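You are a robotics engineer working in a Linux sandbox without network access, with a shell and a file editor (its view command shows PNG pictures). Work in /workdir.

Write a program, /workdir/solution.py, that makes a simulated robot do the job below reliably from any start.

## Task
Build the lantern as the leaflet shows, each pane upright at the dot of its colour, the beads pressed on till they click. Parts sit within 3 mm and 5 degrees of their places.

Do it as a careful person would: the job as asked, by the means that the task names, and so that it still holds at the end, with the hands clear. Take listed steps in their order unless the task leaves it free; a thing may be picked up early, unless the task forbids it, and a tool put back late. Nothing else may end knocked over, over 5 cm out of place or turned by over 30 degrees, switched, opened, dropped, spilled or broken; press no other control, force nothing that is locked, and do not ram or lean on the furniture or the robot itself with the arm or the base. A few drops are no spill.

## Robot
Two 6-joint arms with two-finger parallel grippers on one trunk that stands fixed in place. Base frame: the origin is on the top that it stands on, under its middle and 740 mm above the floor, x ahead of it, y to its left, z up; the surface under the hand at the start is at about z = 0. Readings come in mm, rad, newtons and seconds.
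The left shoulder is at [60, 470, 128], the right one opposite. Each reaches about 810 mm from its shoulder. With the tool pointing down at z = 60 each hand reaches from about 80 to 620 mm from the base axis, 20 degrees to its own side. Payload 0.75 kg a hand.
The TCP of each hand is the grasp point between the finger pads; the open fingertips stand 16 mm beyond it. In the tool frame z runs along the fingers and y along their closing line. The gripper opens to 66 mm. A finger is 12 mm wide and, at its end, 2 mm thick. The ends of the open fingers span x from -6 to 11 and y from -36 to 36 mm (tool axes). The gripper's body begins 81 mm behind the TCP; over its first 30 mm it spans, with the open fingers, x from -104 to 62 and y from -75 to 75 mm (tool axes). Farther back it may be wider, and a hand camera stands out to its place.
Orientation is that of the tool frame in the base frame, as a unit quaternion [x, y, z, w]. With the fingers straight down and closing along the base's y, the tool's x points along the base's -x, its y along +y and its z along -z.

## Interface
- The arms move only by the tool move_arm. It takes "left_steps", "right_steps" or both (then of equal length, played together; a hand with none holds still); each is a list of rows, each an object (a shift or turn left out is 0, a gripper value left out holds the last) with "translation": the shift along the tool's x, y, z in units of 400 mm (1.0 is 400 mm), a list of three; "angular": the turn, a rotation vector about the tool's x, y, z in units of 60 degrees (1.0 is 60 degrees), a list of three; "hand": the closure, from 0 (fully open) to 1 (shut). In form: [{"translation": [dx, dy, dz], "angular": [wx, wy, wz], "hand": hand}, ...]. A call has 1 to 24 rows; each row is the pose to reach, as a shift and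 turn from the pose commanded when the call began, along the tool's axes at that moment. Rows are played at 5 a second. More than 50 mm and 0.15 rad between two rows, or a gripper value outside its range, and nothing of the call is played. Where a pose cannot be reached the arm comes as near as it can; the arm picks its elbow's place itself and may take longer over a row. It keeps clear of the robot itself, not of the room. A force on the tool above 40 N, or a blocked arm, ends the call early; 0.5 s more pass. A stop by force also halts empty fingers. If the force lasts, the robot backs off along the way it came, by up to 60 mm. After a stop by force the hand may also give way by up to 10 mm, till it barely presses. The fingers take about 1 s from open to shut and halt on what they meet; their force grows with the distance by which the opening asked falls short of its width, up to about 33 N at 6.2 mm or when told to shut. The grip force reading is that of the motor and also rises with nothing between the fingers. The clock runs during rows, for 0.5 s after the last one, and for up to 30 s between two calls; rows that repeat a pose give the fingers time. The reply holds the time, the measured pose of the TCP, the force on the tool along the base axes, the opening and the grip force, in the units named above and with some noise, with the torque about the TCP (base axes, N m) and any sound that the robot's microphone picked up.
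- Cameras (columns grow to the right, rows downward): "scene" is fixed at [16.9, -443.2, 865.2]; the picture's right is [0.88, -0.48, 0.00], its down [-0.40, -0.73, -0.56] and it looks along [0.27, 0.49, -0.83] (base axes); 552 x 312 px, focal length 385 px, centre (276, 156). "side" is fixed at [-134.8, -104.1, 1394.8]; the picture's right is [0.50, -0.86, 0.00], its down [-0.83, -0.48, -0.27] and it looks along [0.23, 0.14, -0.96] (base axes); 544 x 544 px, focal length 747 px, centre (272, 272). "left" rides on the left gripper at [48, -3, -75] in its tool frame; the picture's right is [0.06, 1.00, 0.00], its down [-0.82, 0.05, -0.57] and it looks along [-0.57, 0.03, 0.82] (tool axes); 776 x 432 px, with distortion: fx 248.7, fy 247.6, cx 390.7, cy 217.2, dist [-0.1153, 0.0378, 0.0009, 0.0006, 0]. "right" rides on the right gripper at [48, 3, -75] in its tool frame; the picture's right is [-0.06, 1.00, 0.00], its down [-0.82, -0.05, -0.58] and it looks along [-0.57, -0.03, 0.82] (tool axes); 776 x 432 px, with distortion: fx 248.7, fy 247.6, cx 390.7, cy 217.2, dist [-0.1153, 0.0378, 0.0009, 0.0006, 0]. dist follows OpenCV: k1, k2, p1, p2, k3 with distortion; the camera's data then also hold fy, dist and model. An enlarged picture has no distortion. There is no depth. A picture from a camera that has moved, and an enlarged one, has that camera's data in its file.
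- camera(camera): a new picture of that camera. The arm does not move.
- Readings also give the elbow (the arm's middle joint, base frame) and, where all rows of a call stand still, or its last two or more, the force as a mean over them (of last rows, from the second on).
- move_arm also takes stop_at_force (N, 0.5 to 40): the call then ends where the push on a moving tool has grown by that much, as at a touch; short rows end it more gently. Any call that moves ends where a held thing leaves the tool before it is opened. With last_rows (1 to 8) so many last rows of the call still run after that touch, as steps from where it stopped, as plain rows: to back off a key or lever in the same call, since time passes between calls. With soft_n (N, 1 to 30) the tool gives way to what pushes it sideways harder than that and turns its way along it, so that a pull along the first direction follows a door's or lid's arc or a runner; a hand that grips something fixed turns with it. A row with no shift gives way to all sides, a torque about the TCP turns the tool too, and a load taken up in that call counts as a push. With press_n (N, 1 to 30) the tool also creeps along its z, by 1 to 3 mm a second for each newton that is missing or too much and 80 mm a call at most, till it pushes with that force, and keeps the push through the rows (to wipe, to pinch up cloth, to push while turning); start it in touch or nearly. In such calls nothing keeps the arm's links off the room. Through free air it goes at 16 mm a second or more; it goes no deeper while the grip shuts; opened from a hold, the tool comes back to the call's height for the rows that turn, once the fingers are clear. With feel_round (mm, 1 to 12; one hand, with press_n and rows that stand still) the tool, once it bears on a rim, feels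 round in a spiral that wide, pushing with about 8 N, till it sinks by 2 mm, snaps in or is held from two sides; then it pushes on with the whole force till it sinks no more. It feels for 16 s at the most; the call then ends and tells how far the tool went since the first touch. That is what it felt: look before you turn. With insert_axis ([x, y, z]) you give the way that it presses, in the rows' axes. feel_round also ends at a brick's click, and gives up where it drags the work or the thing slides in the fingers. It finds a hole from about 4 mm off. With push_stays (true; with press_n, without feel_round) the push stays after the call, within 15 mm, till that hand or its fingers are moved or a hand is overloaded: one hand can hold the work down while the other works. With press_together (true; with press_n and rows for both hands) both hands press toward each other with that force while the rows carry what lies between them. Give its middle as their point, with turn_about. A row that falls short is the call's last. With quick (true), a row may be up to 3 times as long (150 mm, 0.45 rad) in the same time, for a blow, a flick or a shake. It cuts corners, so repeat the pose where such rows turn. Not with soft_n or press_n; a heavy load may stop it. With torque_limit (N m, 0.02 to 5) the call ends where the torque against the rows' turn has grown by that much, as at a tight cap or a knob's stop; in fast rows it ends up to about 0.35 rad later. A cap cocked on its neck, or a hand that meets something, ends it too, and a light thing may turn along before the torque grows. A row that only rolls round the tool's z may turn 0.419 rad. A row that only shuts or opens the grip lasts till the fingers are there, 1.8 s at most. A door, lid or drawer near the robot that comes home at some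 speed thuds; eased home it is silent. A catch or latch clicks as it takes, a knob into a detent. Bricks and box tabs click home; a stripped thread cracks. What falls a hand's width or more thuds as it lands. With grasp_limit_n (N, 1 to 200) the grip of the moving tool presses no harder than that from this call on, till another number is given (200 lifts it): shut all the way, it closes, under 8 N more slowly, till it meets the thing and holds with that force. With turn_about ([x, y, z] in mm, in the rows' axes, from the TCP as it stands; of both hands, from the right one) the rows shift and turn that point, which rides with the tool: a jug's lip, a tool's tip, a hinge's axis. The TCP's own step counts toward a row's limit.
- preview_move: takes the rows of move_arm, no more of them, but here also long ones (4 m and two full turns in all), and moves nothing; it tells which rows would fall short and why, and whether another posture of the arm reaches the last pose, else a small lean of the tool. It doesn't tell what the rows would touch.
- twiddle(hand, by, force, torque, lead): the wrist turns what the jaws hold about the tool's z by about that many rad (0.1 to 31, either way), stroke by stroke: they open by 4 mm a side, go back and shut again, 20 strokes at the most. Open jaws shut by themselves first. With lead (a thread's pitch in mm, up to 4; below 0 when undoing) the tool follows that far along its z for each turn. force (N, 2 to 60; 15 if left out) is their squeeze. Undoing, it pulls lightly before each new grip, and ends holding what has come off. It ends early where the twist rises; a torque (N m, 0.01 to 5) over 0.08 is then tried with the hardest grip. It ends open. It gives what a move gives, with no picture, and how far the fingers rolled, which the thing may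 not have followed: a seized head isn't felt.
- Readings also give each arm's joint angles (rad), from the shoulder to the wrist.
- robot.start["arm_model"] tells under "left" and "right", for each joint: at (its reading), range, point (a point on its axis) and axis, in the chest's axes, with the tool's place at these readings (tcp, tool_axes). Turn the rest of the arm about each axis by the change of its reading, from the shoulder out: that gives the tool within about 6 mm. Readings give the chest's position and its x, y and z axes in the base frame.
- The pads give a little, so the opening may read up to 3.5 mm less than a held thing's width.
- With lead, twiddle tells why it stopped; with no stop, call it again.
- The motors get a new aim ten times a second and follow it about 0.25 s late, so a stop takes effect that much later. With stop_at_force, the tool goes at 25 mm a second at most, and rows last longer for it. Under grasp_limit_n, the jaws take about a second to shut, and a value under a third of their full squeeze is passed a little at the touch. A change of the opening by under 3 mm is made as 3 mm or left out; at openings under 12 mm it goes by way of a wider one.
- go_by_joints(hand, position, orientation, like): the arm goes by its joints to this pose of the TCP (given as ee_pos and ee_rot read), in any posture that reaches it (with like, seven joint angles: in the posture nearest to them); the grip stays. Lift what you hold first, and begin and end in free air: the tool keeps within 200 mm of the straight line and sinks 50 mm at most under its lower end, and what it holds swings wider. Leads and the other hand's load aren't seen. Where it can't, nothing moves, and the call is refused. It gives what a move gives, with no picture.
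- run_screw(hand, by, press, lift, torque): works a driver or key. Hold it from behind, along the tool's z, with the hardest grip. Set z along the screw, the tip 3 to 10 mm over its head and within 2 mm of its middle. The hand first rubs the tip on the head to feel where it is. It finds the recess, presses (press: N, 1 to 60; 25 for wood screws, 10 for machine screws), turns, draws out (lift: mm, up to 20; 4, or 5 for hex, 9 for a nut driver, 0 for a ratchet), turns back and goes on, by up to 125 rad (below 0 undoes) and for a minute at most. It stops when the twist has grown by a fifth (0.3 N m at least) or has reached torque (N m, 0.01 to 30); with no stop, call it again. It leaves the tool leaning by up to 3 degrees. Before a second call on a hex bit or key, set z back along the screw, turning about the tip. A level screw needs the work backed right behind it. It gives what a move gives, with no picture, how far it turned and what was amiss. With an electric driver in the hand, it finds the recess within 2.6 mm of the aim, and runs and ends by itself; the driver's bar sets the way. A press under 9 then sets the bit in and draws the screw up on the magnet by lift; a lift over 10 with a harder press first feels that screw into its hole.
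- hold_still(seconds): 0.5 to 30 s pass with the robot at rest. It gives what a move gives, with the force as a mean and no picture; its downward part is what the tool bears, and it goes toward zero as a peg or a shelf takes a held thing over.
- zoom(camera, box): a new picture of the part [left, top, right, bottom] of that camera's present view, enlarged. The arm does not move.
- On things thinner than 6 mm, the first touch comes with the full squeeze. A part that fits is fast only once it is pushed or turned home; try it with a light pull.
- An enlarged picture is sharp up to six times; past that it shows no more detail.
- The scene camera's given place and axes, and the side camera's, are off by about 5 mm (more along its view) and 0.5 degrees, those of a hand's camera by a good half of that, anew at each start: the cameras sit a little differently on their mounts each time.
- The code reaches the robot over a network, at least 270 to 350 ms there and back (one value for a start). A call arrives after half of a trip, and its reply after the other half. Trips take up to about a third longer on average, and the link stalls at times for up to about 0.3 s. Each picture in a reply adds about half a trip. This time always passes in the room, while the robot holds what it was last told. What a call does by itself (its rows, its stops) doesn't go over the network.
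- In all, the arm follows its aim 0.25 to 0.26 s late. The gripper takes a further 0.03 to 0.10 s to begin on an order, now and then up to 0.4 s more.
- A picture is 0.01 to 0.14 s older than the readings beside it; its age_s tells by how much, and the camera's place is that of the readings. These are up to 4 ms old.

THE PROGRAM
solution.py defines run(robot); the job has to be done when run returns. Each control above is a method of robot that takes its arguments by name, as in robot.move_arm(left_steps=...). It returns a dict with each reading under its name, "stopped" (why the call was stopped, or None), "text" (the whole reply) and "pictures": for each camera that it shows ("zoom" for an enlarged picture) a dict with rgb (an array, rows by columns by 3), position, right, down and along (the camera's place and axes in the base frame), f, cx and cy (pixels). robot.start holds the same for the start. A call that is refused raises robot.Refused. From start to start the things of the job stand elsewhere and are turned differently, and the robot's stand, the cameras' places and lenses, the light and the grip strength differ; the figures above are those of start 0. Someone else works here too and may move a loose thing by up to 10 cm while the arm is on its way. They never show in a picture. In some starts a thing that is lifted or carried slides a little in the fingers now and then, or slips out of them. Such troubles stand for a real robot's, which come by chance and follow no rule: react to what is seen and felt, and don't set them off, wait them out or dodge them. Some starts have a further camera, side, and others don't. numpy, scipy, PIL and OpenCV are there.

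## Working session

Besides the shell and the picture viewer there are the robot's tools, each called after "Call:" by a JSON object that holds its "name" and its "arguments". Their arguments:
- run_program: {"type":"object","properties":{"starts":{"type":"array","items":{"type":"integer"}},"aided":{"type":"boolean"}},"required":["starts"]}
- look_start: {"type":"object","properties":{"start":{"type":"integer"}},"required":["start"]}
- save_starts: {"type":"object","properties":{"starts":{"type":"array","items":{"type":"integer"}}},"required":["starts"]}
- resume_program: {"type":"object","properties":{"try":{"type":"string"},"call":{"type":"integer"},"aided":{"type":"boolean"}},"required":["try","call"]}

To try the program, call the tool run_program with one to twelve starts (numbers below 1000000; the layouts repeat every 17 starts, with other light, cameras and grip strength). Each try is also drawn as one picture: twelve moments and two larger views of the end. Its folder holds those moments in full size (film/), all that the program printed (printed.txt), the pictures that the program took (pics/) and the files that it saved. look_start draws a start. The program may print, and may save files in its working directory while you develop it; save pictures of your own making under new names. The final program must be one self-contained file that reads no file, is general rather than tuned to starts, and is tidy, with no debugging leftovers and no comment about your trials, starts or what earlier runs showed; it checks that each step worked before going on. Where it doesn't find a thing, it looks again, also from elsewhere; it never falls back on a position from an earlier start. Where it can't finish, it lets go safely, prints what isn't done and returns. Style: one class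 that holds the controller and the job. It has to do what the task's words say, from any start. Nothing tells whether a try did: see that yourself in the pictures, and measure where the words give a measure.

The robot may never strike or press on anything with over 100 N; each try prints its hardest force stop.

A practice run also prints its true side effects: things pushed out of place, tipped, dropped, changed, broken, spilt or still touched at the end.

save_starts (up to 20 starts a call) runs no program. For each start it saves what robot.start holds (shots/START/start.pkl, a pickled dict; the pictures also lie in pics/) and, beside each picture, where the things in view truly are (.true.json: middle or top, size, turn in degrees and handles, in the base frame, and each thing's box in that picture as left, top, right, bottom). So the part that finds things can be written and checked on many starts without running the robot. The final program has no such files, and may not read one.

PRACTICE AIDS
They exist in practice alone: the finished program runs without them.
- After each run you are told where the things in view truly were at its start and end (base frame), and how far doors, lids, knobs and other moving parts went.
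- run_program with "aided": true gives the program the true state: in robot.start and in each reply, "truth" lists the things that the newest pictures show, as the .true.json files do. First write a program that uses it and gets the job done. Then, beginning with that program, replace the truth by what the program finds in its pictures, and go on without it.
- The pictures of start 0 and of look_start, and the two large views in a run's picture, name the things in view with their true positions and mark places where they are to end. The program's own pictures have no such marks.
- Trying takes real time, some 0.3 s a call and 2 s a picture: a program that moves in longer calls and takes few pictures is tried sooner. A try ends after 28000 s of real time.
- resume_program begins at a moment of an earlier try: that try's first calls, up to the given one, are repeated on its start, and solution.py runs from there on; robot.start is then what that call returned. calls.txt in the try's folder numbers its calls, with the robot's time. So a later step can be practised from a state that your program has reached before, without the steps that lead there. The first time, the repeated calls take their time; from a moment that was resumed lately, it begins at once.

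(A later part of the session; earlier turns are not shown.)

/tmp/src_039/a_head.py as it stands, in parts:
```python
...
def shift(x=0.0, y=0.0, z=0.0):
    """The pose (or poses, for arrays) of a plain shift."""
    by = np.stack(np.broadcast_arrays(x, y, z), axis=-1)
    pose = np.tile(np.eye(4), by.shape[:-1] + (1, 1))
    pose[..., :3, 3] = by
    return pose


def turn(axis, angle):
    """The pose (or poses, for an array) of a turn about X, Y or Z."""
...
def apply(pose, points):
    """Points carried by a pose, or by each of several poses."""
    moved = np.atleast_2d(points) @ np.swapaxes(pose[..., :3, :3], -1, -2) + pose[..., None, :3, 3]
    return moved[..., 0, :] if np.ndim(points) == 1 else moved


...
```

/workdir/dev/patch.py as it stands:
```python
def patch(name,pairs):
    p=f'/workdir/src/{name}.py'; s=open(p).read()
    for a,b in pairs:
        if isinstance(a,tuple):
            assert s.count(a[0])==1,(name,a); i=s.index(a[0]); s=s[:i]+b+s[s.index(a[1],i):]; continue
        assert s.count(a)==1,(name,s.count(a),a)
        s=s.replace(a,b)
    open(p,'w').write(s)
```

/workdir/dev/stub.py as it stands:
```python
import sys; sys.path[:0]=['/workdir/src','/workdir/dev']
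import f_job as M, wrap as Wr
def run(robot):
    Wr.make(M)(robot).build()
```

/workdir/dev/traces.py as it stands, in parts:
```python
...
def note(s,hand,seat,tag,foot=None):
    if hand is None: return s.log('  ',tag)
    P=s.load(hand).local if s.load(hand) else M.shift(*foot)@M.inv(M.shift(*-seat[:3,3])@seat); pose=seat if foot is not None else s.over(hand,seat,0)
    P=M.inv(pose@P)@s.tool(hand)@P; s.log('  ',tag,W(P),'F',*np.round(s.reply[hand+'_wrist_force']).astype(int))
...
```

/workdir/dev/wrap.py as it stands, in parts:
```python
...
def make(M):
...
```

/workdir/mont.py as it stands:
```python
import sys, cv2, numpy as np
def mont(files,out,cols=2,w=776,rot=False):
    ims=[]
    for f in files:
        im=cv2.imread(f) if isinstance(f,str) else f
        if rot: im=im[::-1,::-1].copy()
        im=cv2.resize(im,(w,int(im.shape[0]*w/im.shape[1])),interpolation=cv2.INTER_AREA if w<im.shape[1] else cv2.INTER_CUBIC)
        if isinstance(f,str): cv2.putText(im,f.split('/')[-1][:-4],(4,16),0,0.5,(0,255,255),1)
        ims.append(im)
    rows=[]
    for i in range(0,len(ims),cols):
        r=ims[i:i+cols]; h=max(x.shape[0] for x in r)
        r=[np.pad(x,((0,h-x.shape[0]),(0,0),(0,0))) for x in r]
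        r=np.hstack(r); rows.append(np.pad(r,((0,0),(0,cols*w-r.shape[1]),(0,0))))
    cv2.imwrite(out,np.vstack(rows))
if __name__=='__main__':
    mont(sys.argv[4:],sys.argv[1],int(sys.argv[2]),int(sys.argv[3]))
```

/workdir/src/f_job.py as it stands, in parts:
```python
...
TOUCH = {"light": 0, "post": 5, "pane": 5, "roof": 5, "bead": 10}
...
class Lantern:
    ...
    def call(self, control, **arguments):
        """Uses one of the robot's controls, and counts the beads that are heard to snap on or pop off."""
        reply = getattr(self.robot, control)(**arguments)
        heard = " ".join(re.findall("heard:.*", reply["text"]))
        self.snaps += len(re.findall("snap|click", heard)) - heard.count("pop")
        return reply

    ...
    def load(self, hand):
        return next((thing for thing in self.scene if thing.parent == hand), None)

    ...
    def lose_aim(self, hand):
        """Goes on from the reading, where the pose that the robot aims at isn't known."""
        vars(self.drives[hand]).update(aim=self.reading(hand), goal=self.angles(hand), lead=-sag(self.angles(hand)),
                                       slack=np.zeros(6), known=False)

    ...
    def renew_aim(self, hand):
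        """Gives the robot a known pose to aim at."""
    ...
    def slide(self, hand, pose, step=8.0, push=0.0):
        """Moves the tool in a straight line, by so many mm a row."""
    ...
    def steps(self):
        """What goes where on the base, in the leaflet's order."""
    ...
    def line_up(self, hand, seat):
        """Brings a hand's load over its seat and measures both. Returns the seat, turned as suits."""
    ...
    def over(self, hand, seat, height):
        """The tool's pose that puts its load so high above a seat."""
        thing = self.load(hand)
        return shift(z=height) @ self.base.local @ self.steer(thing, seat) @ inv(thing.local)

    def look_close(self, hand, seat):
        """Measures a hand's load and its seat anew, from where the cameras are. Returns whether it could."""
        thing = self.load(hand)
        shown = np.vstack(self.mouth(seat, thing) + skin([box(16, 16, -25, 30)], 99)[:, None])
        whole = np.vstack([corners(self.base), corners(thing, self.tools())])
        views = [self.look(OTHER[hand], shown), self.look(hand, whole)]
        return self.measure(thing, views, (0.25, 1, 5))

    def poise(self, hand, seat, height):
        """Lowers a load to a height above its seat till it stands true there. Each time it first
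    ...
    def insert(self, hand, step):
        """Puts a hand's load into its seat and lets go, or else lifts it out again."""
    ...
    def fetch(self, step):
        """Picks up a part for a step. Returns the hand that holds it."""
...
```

View /workdir/runs/040_start74/film.png

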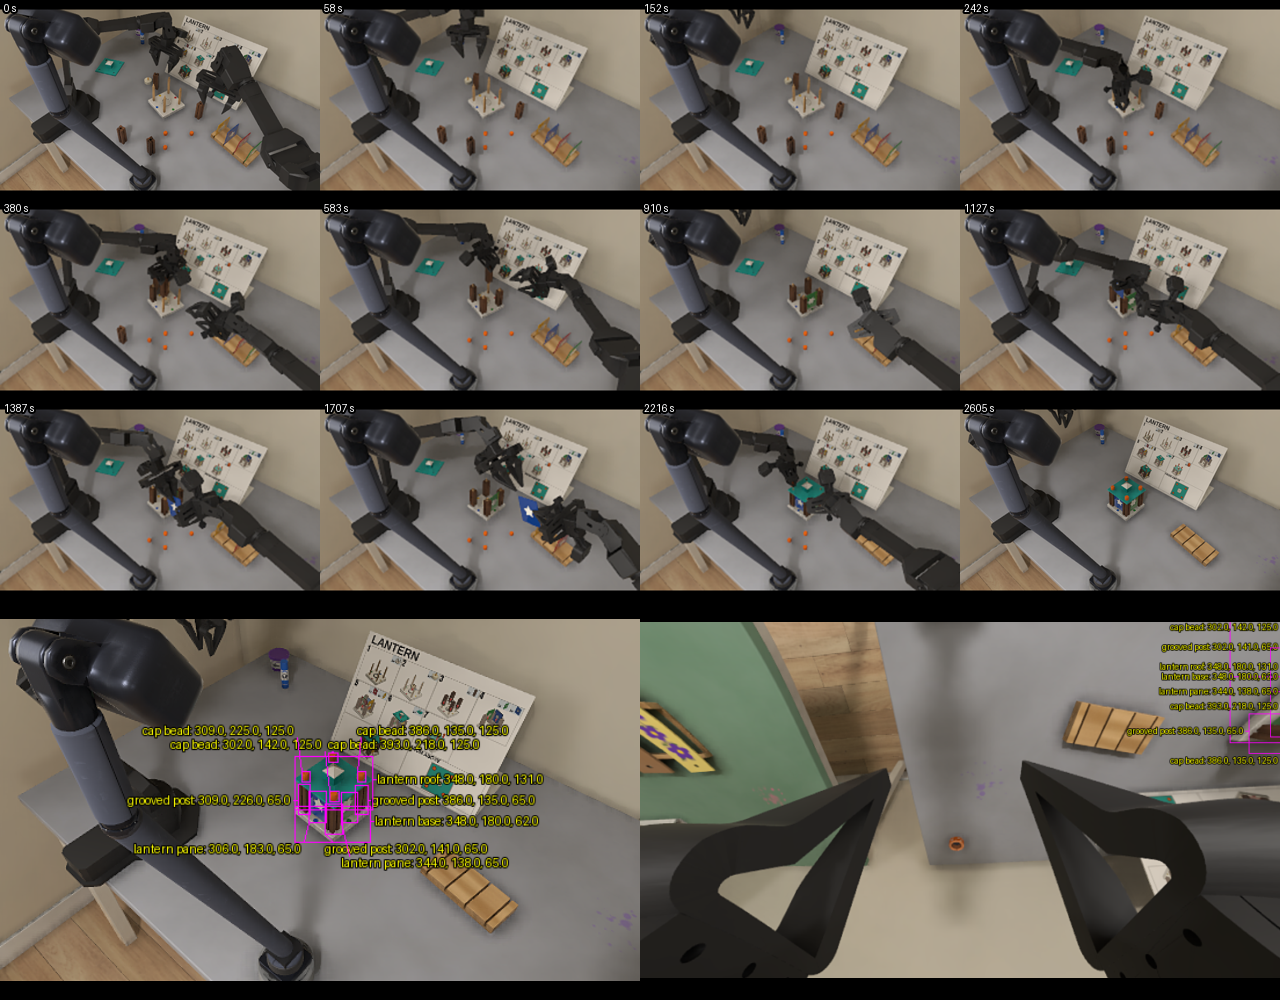

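```bash
cd /workdir && ls runs/040_start74/*.jpg | sed 's/.*\///' | tr '\n' ' ' | cut -c1-1500; python3 mont.py /tmp/m.png 3 520 runs/040_start74/v0{26,27,28,29,30,31}*.jpg
```

```text
v211_locate_bead.jpg v212_measure_bead.jpg v213_measure_bead.jpg v214_measure_bead.jpg v215_measure_bead.jpg v216_measure_bead.jpg v217_measure_bead.jpg v218_measure_bead.jpg v219_measure_bead.jpg v220_measure_bead.jpg v221_locate_bead.jpg v222_measure_bead.jpg v223_measure_bead.jpg v224_measure_bead.jpg v225_measure_bead.jpg v226_measure_bead.jpg v227_measure_bead.jpg v228_measure_bead.jpg v229_measure_bead.jpg v230_measure_bead.jpg v231_locate_bead.jpg v232_measure_bead.jpg v233_measure_bead.jpg v234_measure_bead.jpg v235_measure_bead.jpg v236_measure_bead.jpg v237_measure_bead.jpg v238_measure_bead.jpg v239_measure_bead.jpg v240_measure_bead.jpg v241_measure_bead.jpg v242_measure_bead.jpg v243_measure_bead.jpg v244_measure_bead.jpg v245_measure_bead.jpg v246_measure_bead.jpg v247_measure_bead.jpg v248_measure_bead.jpg v249_measure_bead.jpg v250_measure_bead.jpg v251_locate_bead.jpg v252_measure_bead.jpg v253_measure_bead.jpg v254_measure_bead.jpg v255_measure_bead.jpg v256_measure_bead.jpg v257_measure_bead.jpg v258_measure_bead.jpg v259_measure_bead.jpg v260_measure_bead.jpg v261_measure_bead.jpg v262_measure_bead.jpg [ WARN:0@0.008] global loadsave.cpp:275 findDecoder imread_('runs/040_start74/v026*.jpg'): can't open/read file: check file path/integrity
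Traceback (most recent call last):
  File "/workdir/mont.py", line 17, in <module>
    mont(sys.argv[4:],sys.argv[1],int(sys.argv[2]),int(sys.argv[3]))
    ~~~~^^^^^^^^^^^^^^^^^^^^^^^^^^^^^^^^^^^^^^^^^^^^^^^^^^^^^^^^^^^^
  File "/workdir/mont.py", line 7, in mont
    im=cv2.resize(im,(w,int(im.shape[0]*w/im.shape[1])),interpolation=cv2.INTER_AREA if w<im.shape[1] else cv2.INTER_CUBIC)
                            ^^^^^^^^
AttributeError: 'NoneType' object has no attribute 'shape'
```

```bash
cd /workdir && python3 mont.py /tmp/m.png 2 776 runs/040_start74/v23{2,3,4,5,6,7}*.jpg && ls -la /tmp/m.png
```

```text
-rw-r--r-- 1 agent agent 2314634 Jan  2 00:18 /tmp/m.png
```

View /tmp/m.png

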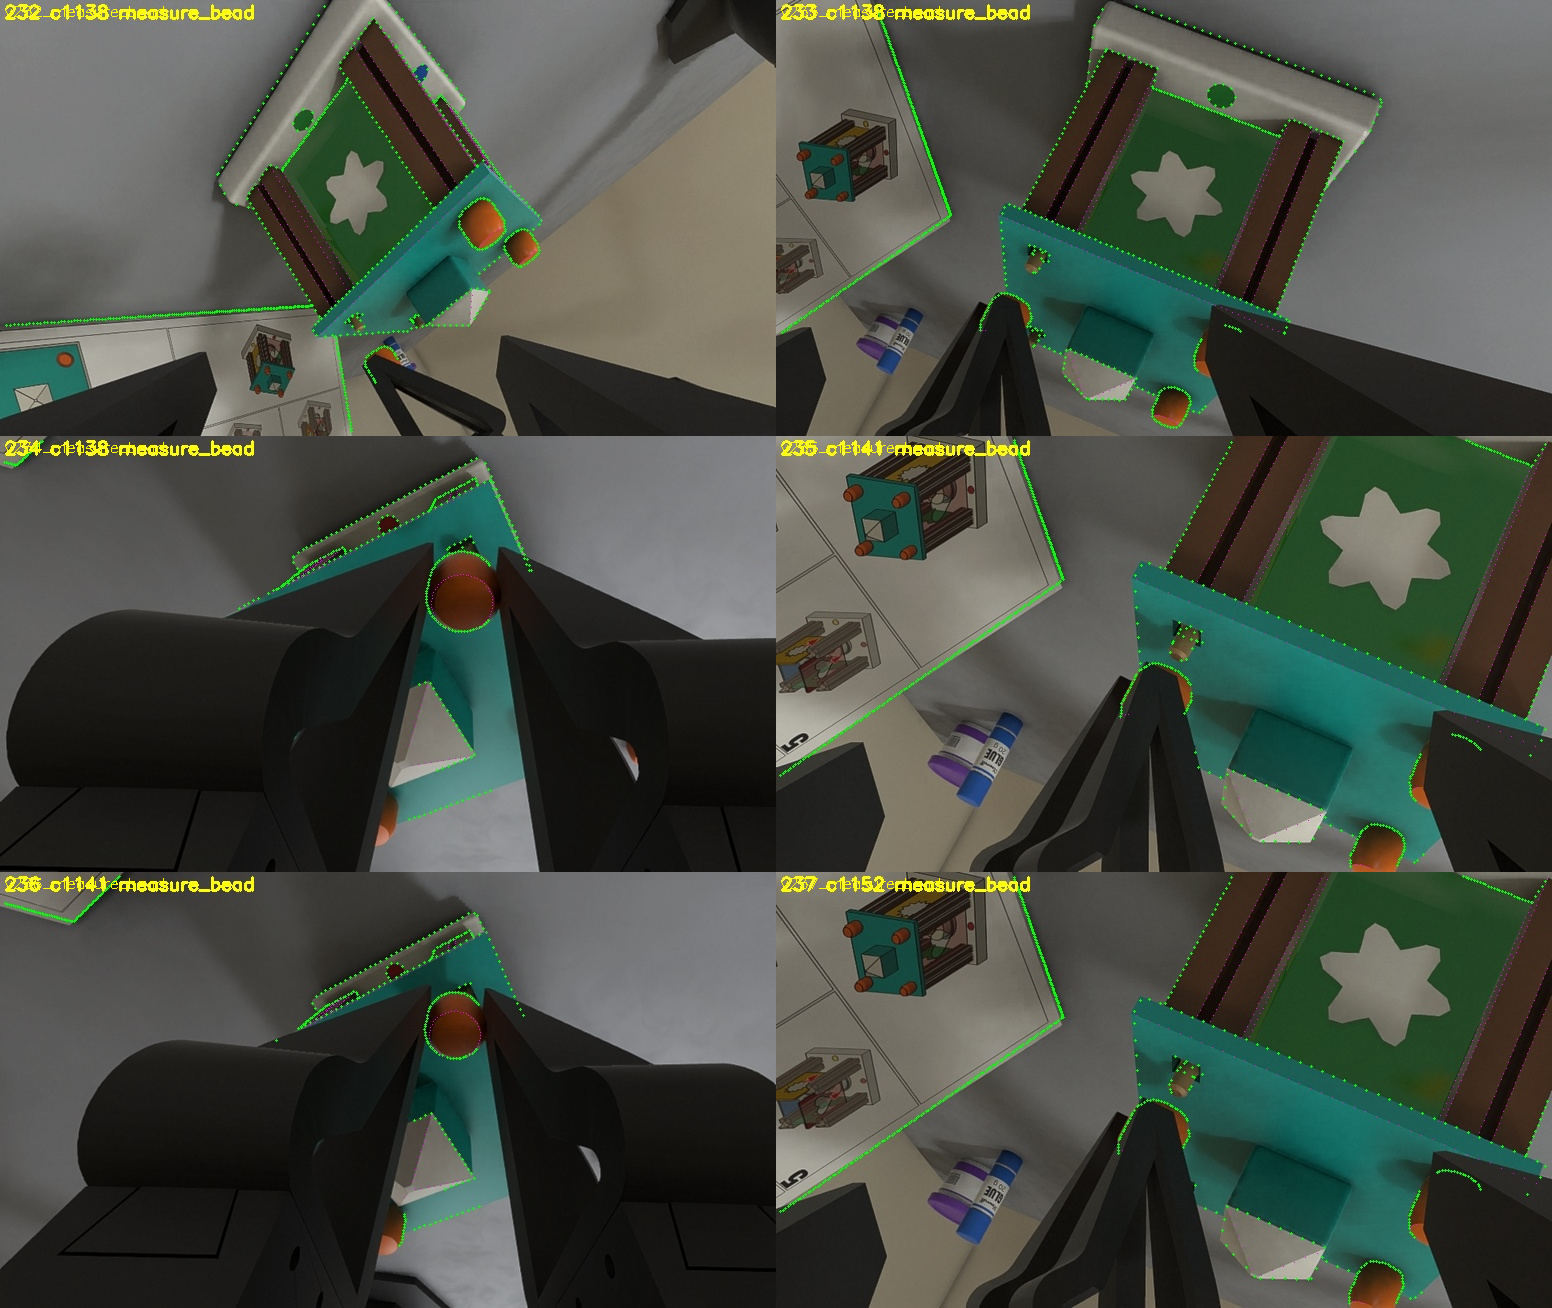

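```bash
cd /workdir && cat > /tmp/p2.py <<'EOF'
import sys; sys.path.insert(0,'/workdir/dev')
from patch import patch
patch('f_job',[
('''{"light": 2.25, "bead": 5.0}''','''{"light": 2.25, "bead": 4.6}'''),
('''max(entry - 6, 0), TOUCH''','''max(entry - 6.5, 0), TOUCH'''),
])
EOF
python3 /tmp/p2.py; cat > solution.py <<'EOF'
import sys,glob; sys.path[:0]=['/workdir/src','/workdir/dev']
import f_job as M, wrap as Wr
from f_job import *
def run(robot):
    L=Wr.make(M)(robot,glob.glob('/workdir/runs/039_start74/ck_1037_*')[0]); L.reply=robot.start
    step=L.steps()[10]
    hand=L.fetch(step); thing=L.load(hand)
    seat=L.line_up(hand,step.seat)
    for k,(off,wide,press) in enumerate([(2.5,4,8),(2.5,4,8),(2.5,7,8),(2.5,7,8),(3.5,10,8),(3.5,10,8),(2,5,5),(2,5,5)]):
        L.slide(hand,L.over(hand,seat,18),4)
        L.look_close(hand,seat)
        aim=seat@shift(*apply(turn(Z,2.4*k),(off,0,0)))
        L.poise(hand,aim,10.5)
        L.note(hand,seat,f'before {off} {wide} {press}')
        down=(inv(L.drives[hand].aim)[:3,:3]@(0,0,-1)).tolist()
        t0=L.reply['time']
        try: L.reply=L.call('move_arm',**{hand+'_steps':[{}]*4},press_n=press,feel_round=wide,insert_axis=down)
        except robot.Refused as e:
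            L.reply=L.call('move_arm',**{hand+'_steps':[{"translation":[0,0,0]}]*4},press_n=press,feel_round=wide,insert_axis=down)
        L.note(hand,seat,f'after {L.reply["time"]-t0:.1f}s')
        L.lose_aim(hand)
        L.look_close(hand,seat)
        L.note(hand,seat,f'seen')
        if L.snaps>10+99: break
        L.slide(hand,L.over(hand,seat,30),3)
        L.renew_aim(hand)
        if not L.look_close(hand,seat): break
EOF
```

```text
(no output)
```

Call:
{"name": "resume_program", "arguments": {"try": "039_start74", "call": 1037}}

```text
start 74: the program ran to its end; ended at 2505 s after 120 calls; force stops 0; side effects: lantern bead4 is still touched; picture: runs/041_start74/film.png
truly, at the start (base frame, mm): lantern base middle [358.0, 186.0, 62.0], turned 75.0 degrees; battery tea light middle [418.0, 355.0, 18.0], turned -68.0 degrees; grooved post middle [413.0, 297.0, 45.0], turned -63.0 degrees; grooved post middle [87.0, 195.0, 45.0], turned 97.0 degrees; grooved post middle [123.0, 73.0, 45.0], turned -106.0 degrees; grooved post middle [396.0, 31.0, 45.0], turned 174.0 degrees; lantern pane middle [369.0, -139.0, 51.0], turned -10.0 degrees; lantern pane middle [352.0, -241.0, 51.0], turned -10.0 degrees; lantern pane middle [377.0, -93.0, 51.0], turned -10.0 degrees; lantern pane middle [360.0, -191.0, 51.0], turned -10.0 degrees; lantern roof middle [372.0, 591.0, 21.0], turned -67.0 degrees; cap bead middle [158.0, 112.0, 9.0], turned -179.0 degrees; cap bead middle [173.0, 41.0, 9.0], turned -109.0 degrees; cap bead middle [227.0, 83.0, 9.0], turned -65.0 degrees; cap bead middle [298.0, -1.0, 9.0], turned -155.0 degrees; slotted block middle [365.0, -165.0, 11.0], turned -100.0 degrees
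truly, at the end (base frame, mm): lantern base middle [343.0, 187.0, 62.0], turned 78.0 degrees; grooved post middle [374.0, 137.0, 65.0], turned 77.0 degrees; grooved post middle [393.0, 219.0, 65.0], turned 77.0 degrees; grooved post middle [311.0, 237.0, 65.0], turned -13.0 degrees; grooved post middle [293.0, 155.0, 65.0], turned -103.0 degrees; lantern pane middle [302.0, 197.0, 65.0], turned 78.0 degrees; lantern pane middle [333.0, 146.0, 65.0], turned -12.0 degrees; lantern pane middle [384.0, 178.0, 65.0], turned -103.0 degrees; lantern roof middle [343.0, 188.0, 131.0], turned -12.0 degrees; cap bead middle [158.0, 112.0, 9.0], turned -179.0 degrees; cap bead middle [173.0, 41.0, 9.0], turned -109.0 degrees; cap bead middle [227.0, 83.0, 9.0], turned -65.0 degrees; cap bead middle [310.0, 247.0, 146.0], turned -152.0 degrees; slotted block middle [366.0, -162.0, 11.0], turned -100.0 degrees; leaflet middle [632.0, 131.0, 133.0], turned -89.0 degrees
```

```bash
cd /workdir; dev/lb 041_start74 'choose bead' 'poise|CHECK' 230 | head -80
```

```text
1037 choose bead left at (294.5 0.8 0|0 0 0) tilt 10
1043 locate bead True gain 0.86 be92/64 (293.0 0.2 -0.9|0 0 0)
1047 close_on gap 16.3 force 33.2 (-2.1 0 19.8|-162.0 67.3 -14.0)
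1056 measure True part (1.3 1.5 0.6|0 0.1 0) base (-0.2 -0.5 0|0 0 0) wr [0.2 -0.5 0.2] S47 be47/106
1059 measure True part (0.1 0 -0.1|0 0 0) base (-0.1 0 0|0 0 0) wr [0.4 -0. -0.1] S55 be55/104
1064 before 2.5 4 8 (1.7 -0.3 10.8|0.1 0 0) F 0 1 2
1065 NOTE move_arm stopped in row 4 (left hand): it sank and bears again, or is held from two sides; the commanded pose is now the measured one ['the left tool went since the first touch: [0.3, 1.9, -7.8]', 'stopped in row 4 (left
1065 after 16.6s (2.4 1.1 0.3|-0.6 -0.2 -0.5) F 0 1 1
1067 measure True part (-6.0 -0.8 -2.5|0 -0.4 0) base (0 -0.4 0|0 0 0) wr [-0.2 -0.1 0.1] S50 0.25:5/1:18/5:50 be50/60
1067 seen (-2.2 6.3 1.7|-0.3 0.1 -0.5) F 0 1 1
1071 measure True part (0 0 0|0 0 0) base (0 -0.2 0|0 0 0) wr [-0. 0. -0.2] S37 0.25:37/1:39/5:44 be37/106
1074 measure True part (-0.1 0 0|0 0 0) base (0 -0.1 0|0 0 0) wr [0.1 0.1 0. ] S42 0.25:42/1:43/5:45 be42/103
1075 before 2.5 4 8 (-1.6 2.1 10.0|-0.2 0 0.2) F 0 1 3
1076  ['the left tool went since the first touch: [-0.2, 1.9, -1.5]']
1076 after 17.8s (-1.2 3.4 -0.1|-2.5 -0.4 -0.6) F -2 -6 12
1078 measure True part (0.2 0 0.1|0 0 0) base (1.7 0.7 0|0 0 -0.2) wr [0.1 -0. -1.2] S52 be52/59
1078 seen (-1.0 1.4 -1.4|-2.3 -0.4 -0.4) F -2 -6 12
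1082 measure True part (0 0.1 0.1|0 0 0) base (0.5 1.7 0|0 0 -2.4) wr [0.5 -0.2 1.1] S46 be46/100
1085 measure True part (0 0 -0.1|0 0 0) base (0.1 0.4 0|0 0 -0.2) wr [-0.3 0.2 0.2] S42 0.25:42/1:43/5:50 be42/99
1086 before 2.5 7 8 (0.4 -2.2 9.4|0.1 0.1 0.1) F 2 0 4
1087  ['the left tool went since the first touch: [6.5, 5.2, -0.1]']
1087 after 18.1s (7.7 1.7 -0.5|-1.5 -0.3 -0.7) F -10 3 12
1089 measure True part (0 0 0|0 0 0) base (0.9 0 0|0 0 0.1) wr [-0.2 -0.1 0. ] S60 be60/50
1089 seen (7.4 0.8 -0.5|-1.4 -0.3 -0.9) F -10 3 12
1093 measure True part (0.1 0 0.1|0 0 0) base (-0.4 0 0|0 0 0) wr [-0.2 -0. 0. ] S51 be51/76
1096 measure True part (0 0 0|0 0 0) base (-0.1 -0.1 0|0 0 0) wr [-0.1 0.1 -0.4] S44 0.25:44/1:47/5:49 be44/95
1098 before 2.5 7 8 (1.9 2.0 10.7|0 0 0.1) F 1 0 4
1099  ['the left tool went since the first touch: [-2.8, 3.9, 0]']
1099 after 18.1s (-0.2 6.0 -0.8|-1.8 0.6 -2.0) F -5 -8 13
1101 measure True part (-0.1 0 -0.1|0 0 0) base (1.2 0.1 0|0 0 0) wr [0.6 -0. -0.1] S69 be69/43
1101 seen (0.1 4.8 -0.9|-1.7 0.5 -2.1) F -5 -8 13
1105 measure True part (0.3 0.2 0.5|0 0 0) base (3.5 3.1 0|0 0 -5.6) wr [0.3 -1.1 0.1] S46 0.25:0/1:46 be46/81
1108 measure True part (-0.2 0 -0.1|0 0 0) base (0.8 1.1 0|0 0 -0.4) wr [-0.5 0.7 -0.1] S54 be54/88
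1112 before 3.5 10 8 (-3.5 -0.5 10.5|-0.4 0.2 1.9) F -2 -2 3
1113  ['left hand out of reach, approached as far as the arm can: row 4 (row 4: joint 6 at its end (1 is at the shoulder); short by 0 mm and 0 rad)', 'the left tool went since the first touch: [-1.8, 1.3, -0.2]']
1113 after 18.2s (-4.1 -0.4 -1.2|-1.7 -0.7 2.0) F 0 -7 12
1115 measure True part (0.1 0 0|0 0 0) base (0.6 0.4 0|0 0 0) wr [0.1 0.4 0. ] S67 be67/49
1115 seen (-3.6 -0.7 -1.2|-1.5 -0.8 1.9) F 0 -7 12
1119 measure True part (6.4 1.0 -8.2|0.1 -2.4 -0.1) base (-0.4 -0.1 0|0 0 0.2) wr [-0.2 -0.5 -0.1] S58 0.25:39/1:34/5:58 be58/98
1122 measure True part (0.1 0 -0.1|0 0 0) base (-0.1 0.1 0|0 0 0) wr [-0.2 0. -0. ] S50 be50/80
1125 before 3.5 10 8 (3.0 -1.6 10.2|-0.2 0.4 2.3) F -2 -3 3
1126  ['left hand out of reach, approached as far as the arm can: row 4 (row 4: joint 6 at its end (1 is at the shoulder); short by 0 mm and 0 rad)', 'the left tool went since the first touch: [-4.0, 5.7, -0.1]']
1126 after 17.7s (0.1 3.6 8.2|-1.8 -0.4 3.0) F -5 -3 11
1128 measure True part (-0.2 -0.1 0|0 0 0) base (0.6 0.2 0|0 0 -0.2) wr [0.2 0.1 -0. ] S60 be60/64
1128 seen (0.1 3.1 8.2|-1.7 -0.5 3.1) F -5 -3 11
1132 measure True part (0 0.1 0|0 0 0) base (-0.4 -0.3 0|0 0 0.2) wr [-0.3 0.1 -0. ] S62 be62/83
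1135 measure True part (0 0 -0.1|0 0 0) base (-0.1 0.3 0|0 0 -0.2) wr [-0.1 0.1 -0. ] S56 be56/80
1138 before 2 5 5 (-0.1 2.2 10.4|-0.3 0.5 2.7) F -2 -4 3
1139  ['left hand out of reach, approached as far as the arm can: row 4 (row 4: joint 6 at its end (1 is at the shoulder); short by 0 mm and 0 rad)', 'the left tool went since the first touch: [-10.6, -1.3, -0.3]']
1139 after 9.1s (-9.8 0.1 8.5|-1.0 -0.4 1.3) F 2 -9 8
1141 measure True part (0 0 0.1|0 0 0) base (0.2 0.5 0|0 0 0.1) wr [0.3 -0.1 -0.2] S66 be66/69
1141 seen (-9.1 -0.3 8.3|-1.0 -0.5 1.1) F 2 -9 8
1145 measure True part (-0.1 0 0|0 0 0) base (-0.2 -0.1 0|0 0 -0.2) wr [-0.1 -0.1 0.3] S57 be57/82
1148 measure True part (0.1 0 -0.1|0 0 0) base (0 0.1 0|0 0 0) wr [0.1 -0.1 0. ] S58 be58/78
1150 before 2 5 5 (-1.0 -2.0 11.1|-0.2 0.2 2.0) F -2 -3 4
1151  ['left hand out of reach, approached as far as the arm can: row 4 (row 4: joint 6 at its end (1 is at the shoulder); short by 0 mm and 0 rad)', 'the left tool went since the first touch: [-5.3, 6.4, 0]']
1151 after 17.6s (-5.6 4.2 8.8|-1.2 -0.4 2.5) F -2 -6 9
1153 measure True part (0 0 0.1|0 0 0) base (0.6 -0.1 0|0 0 0) wr [0.1 0.1 -0.5] S61 be61/62
1153 seen (-5.8 3.9 8.2|-1.1 -0.4 2.5) F -2 -6 9
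1157 measure True part (-0.1 0 0|0 0 0) base (-0.4 -0.1 0|0 0 0.1) wr [-0.2 -0.1 0.4] S52 be52/72
```

```bash
cd /workdir && cp dev/stub.py solution.py && rm -rf /tmp/src_042 && cp -r src /tmp/src_042
```

```text
(no output)
```

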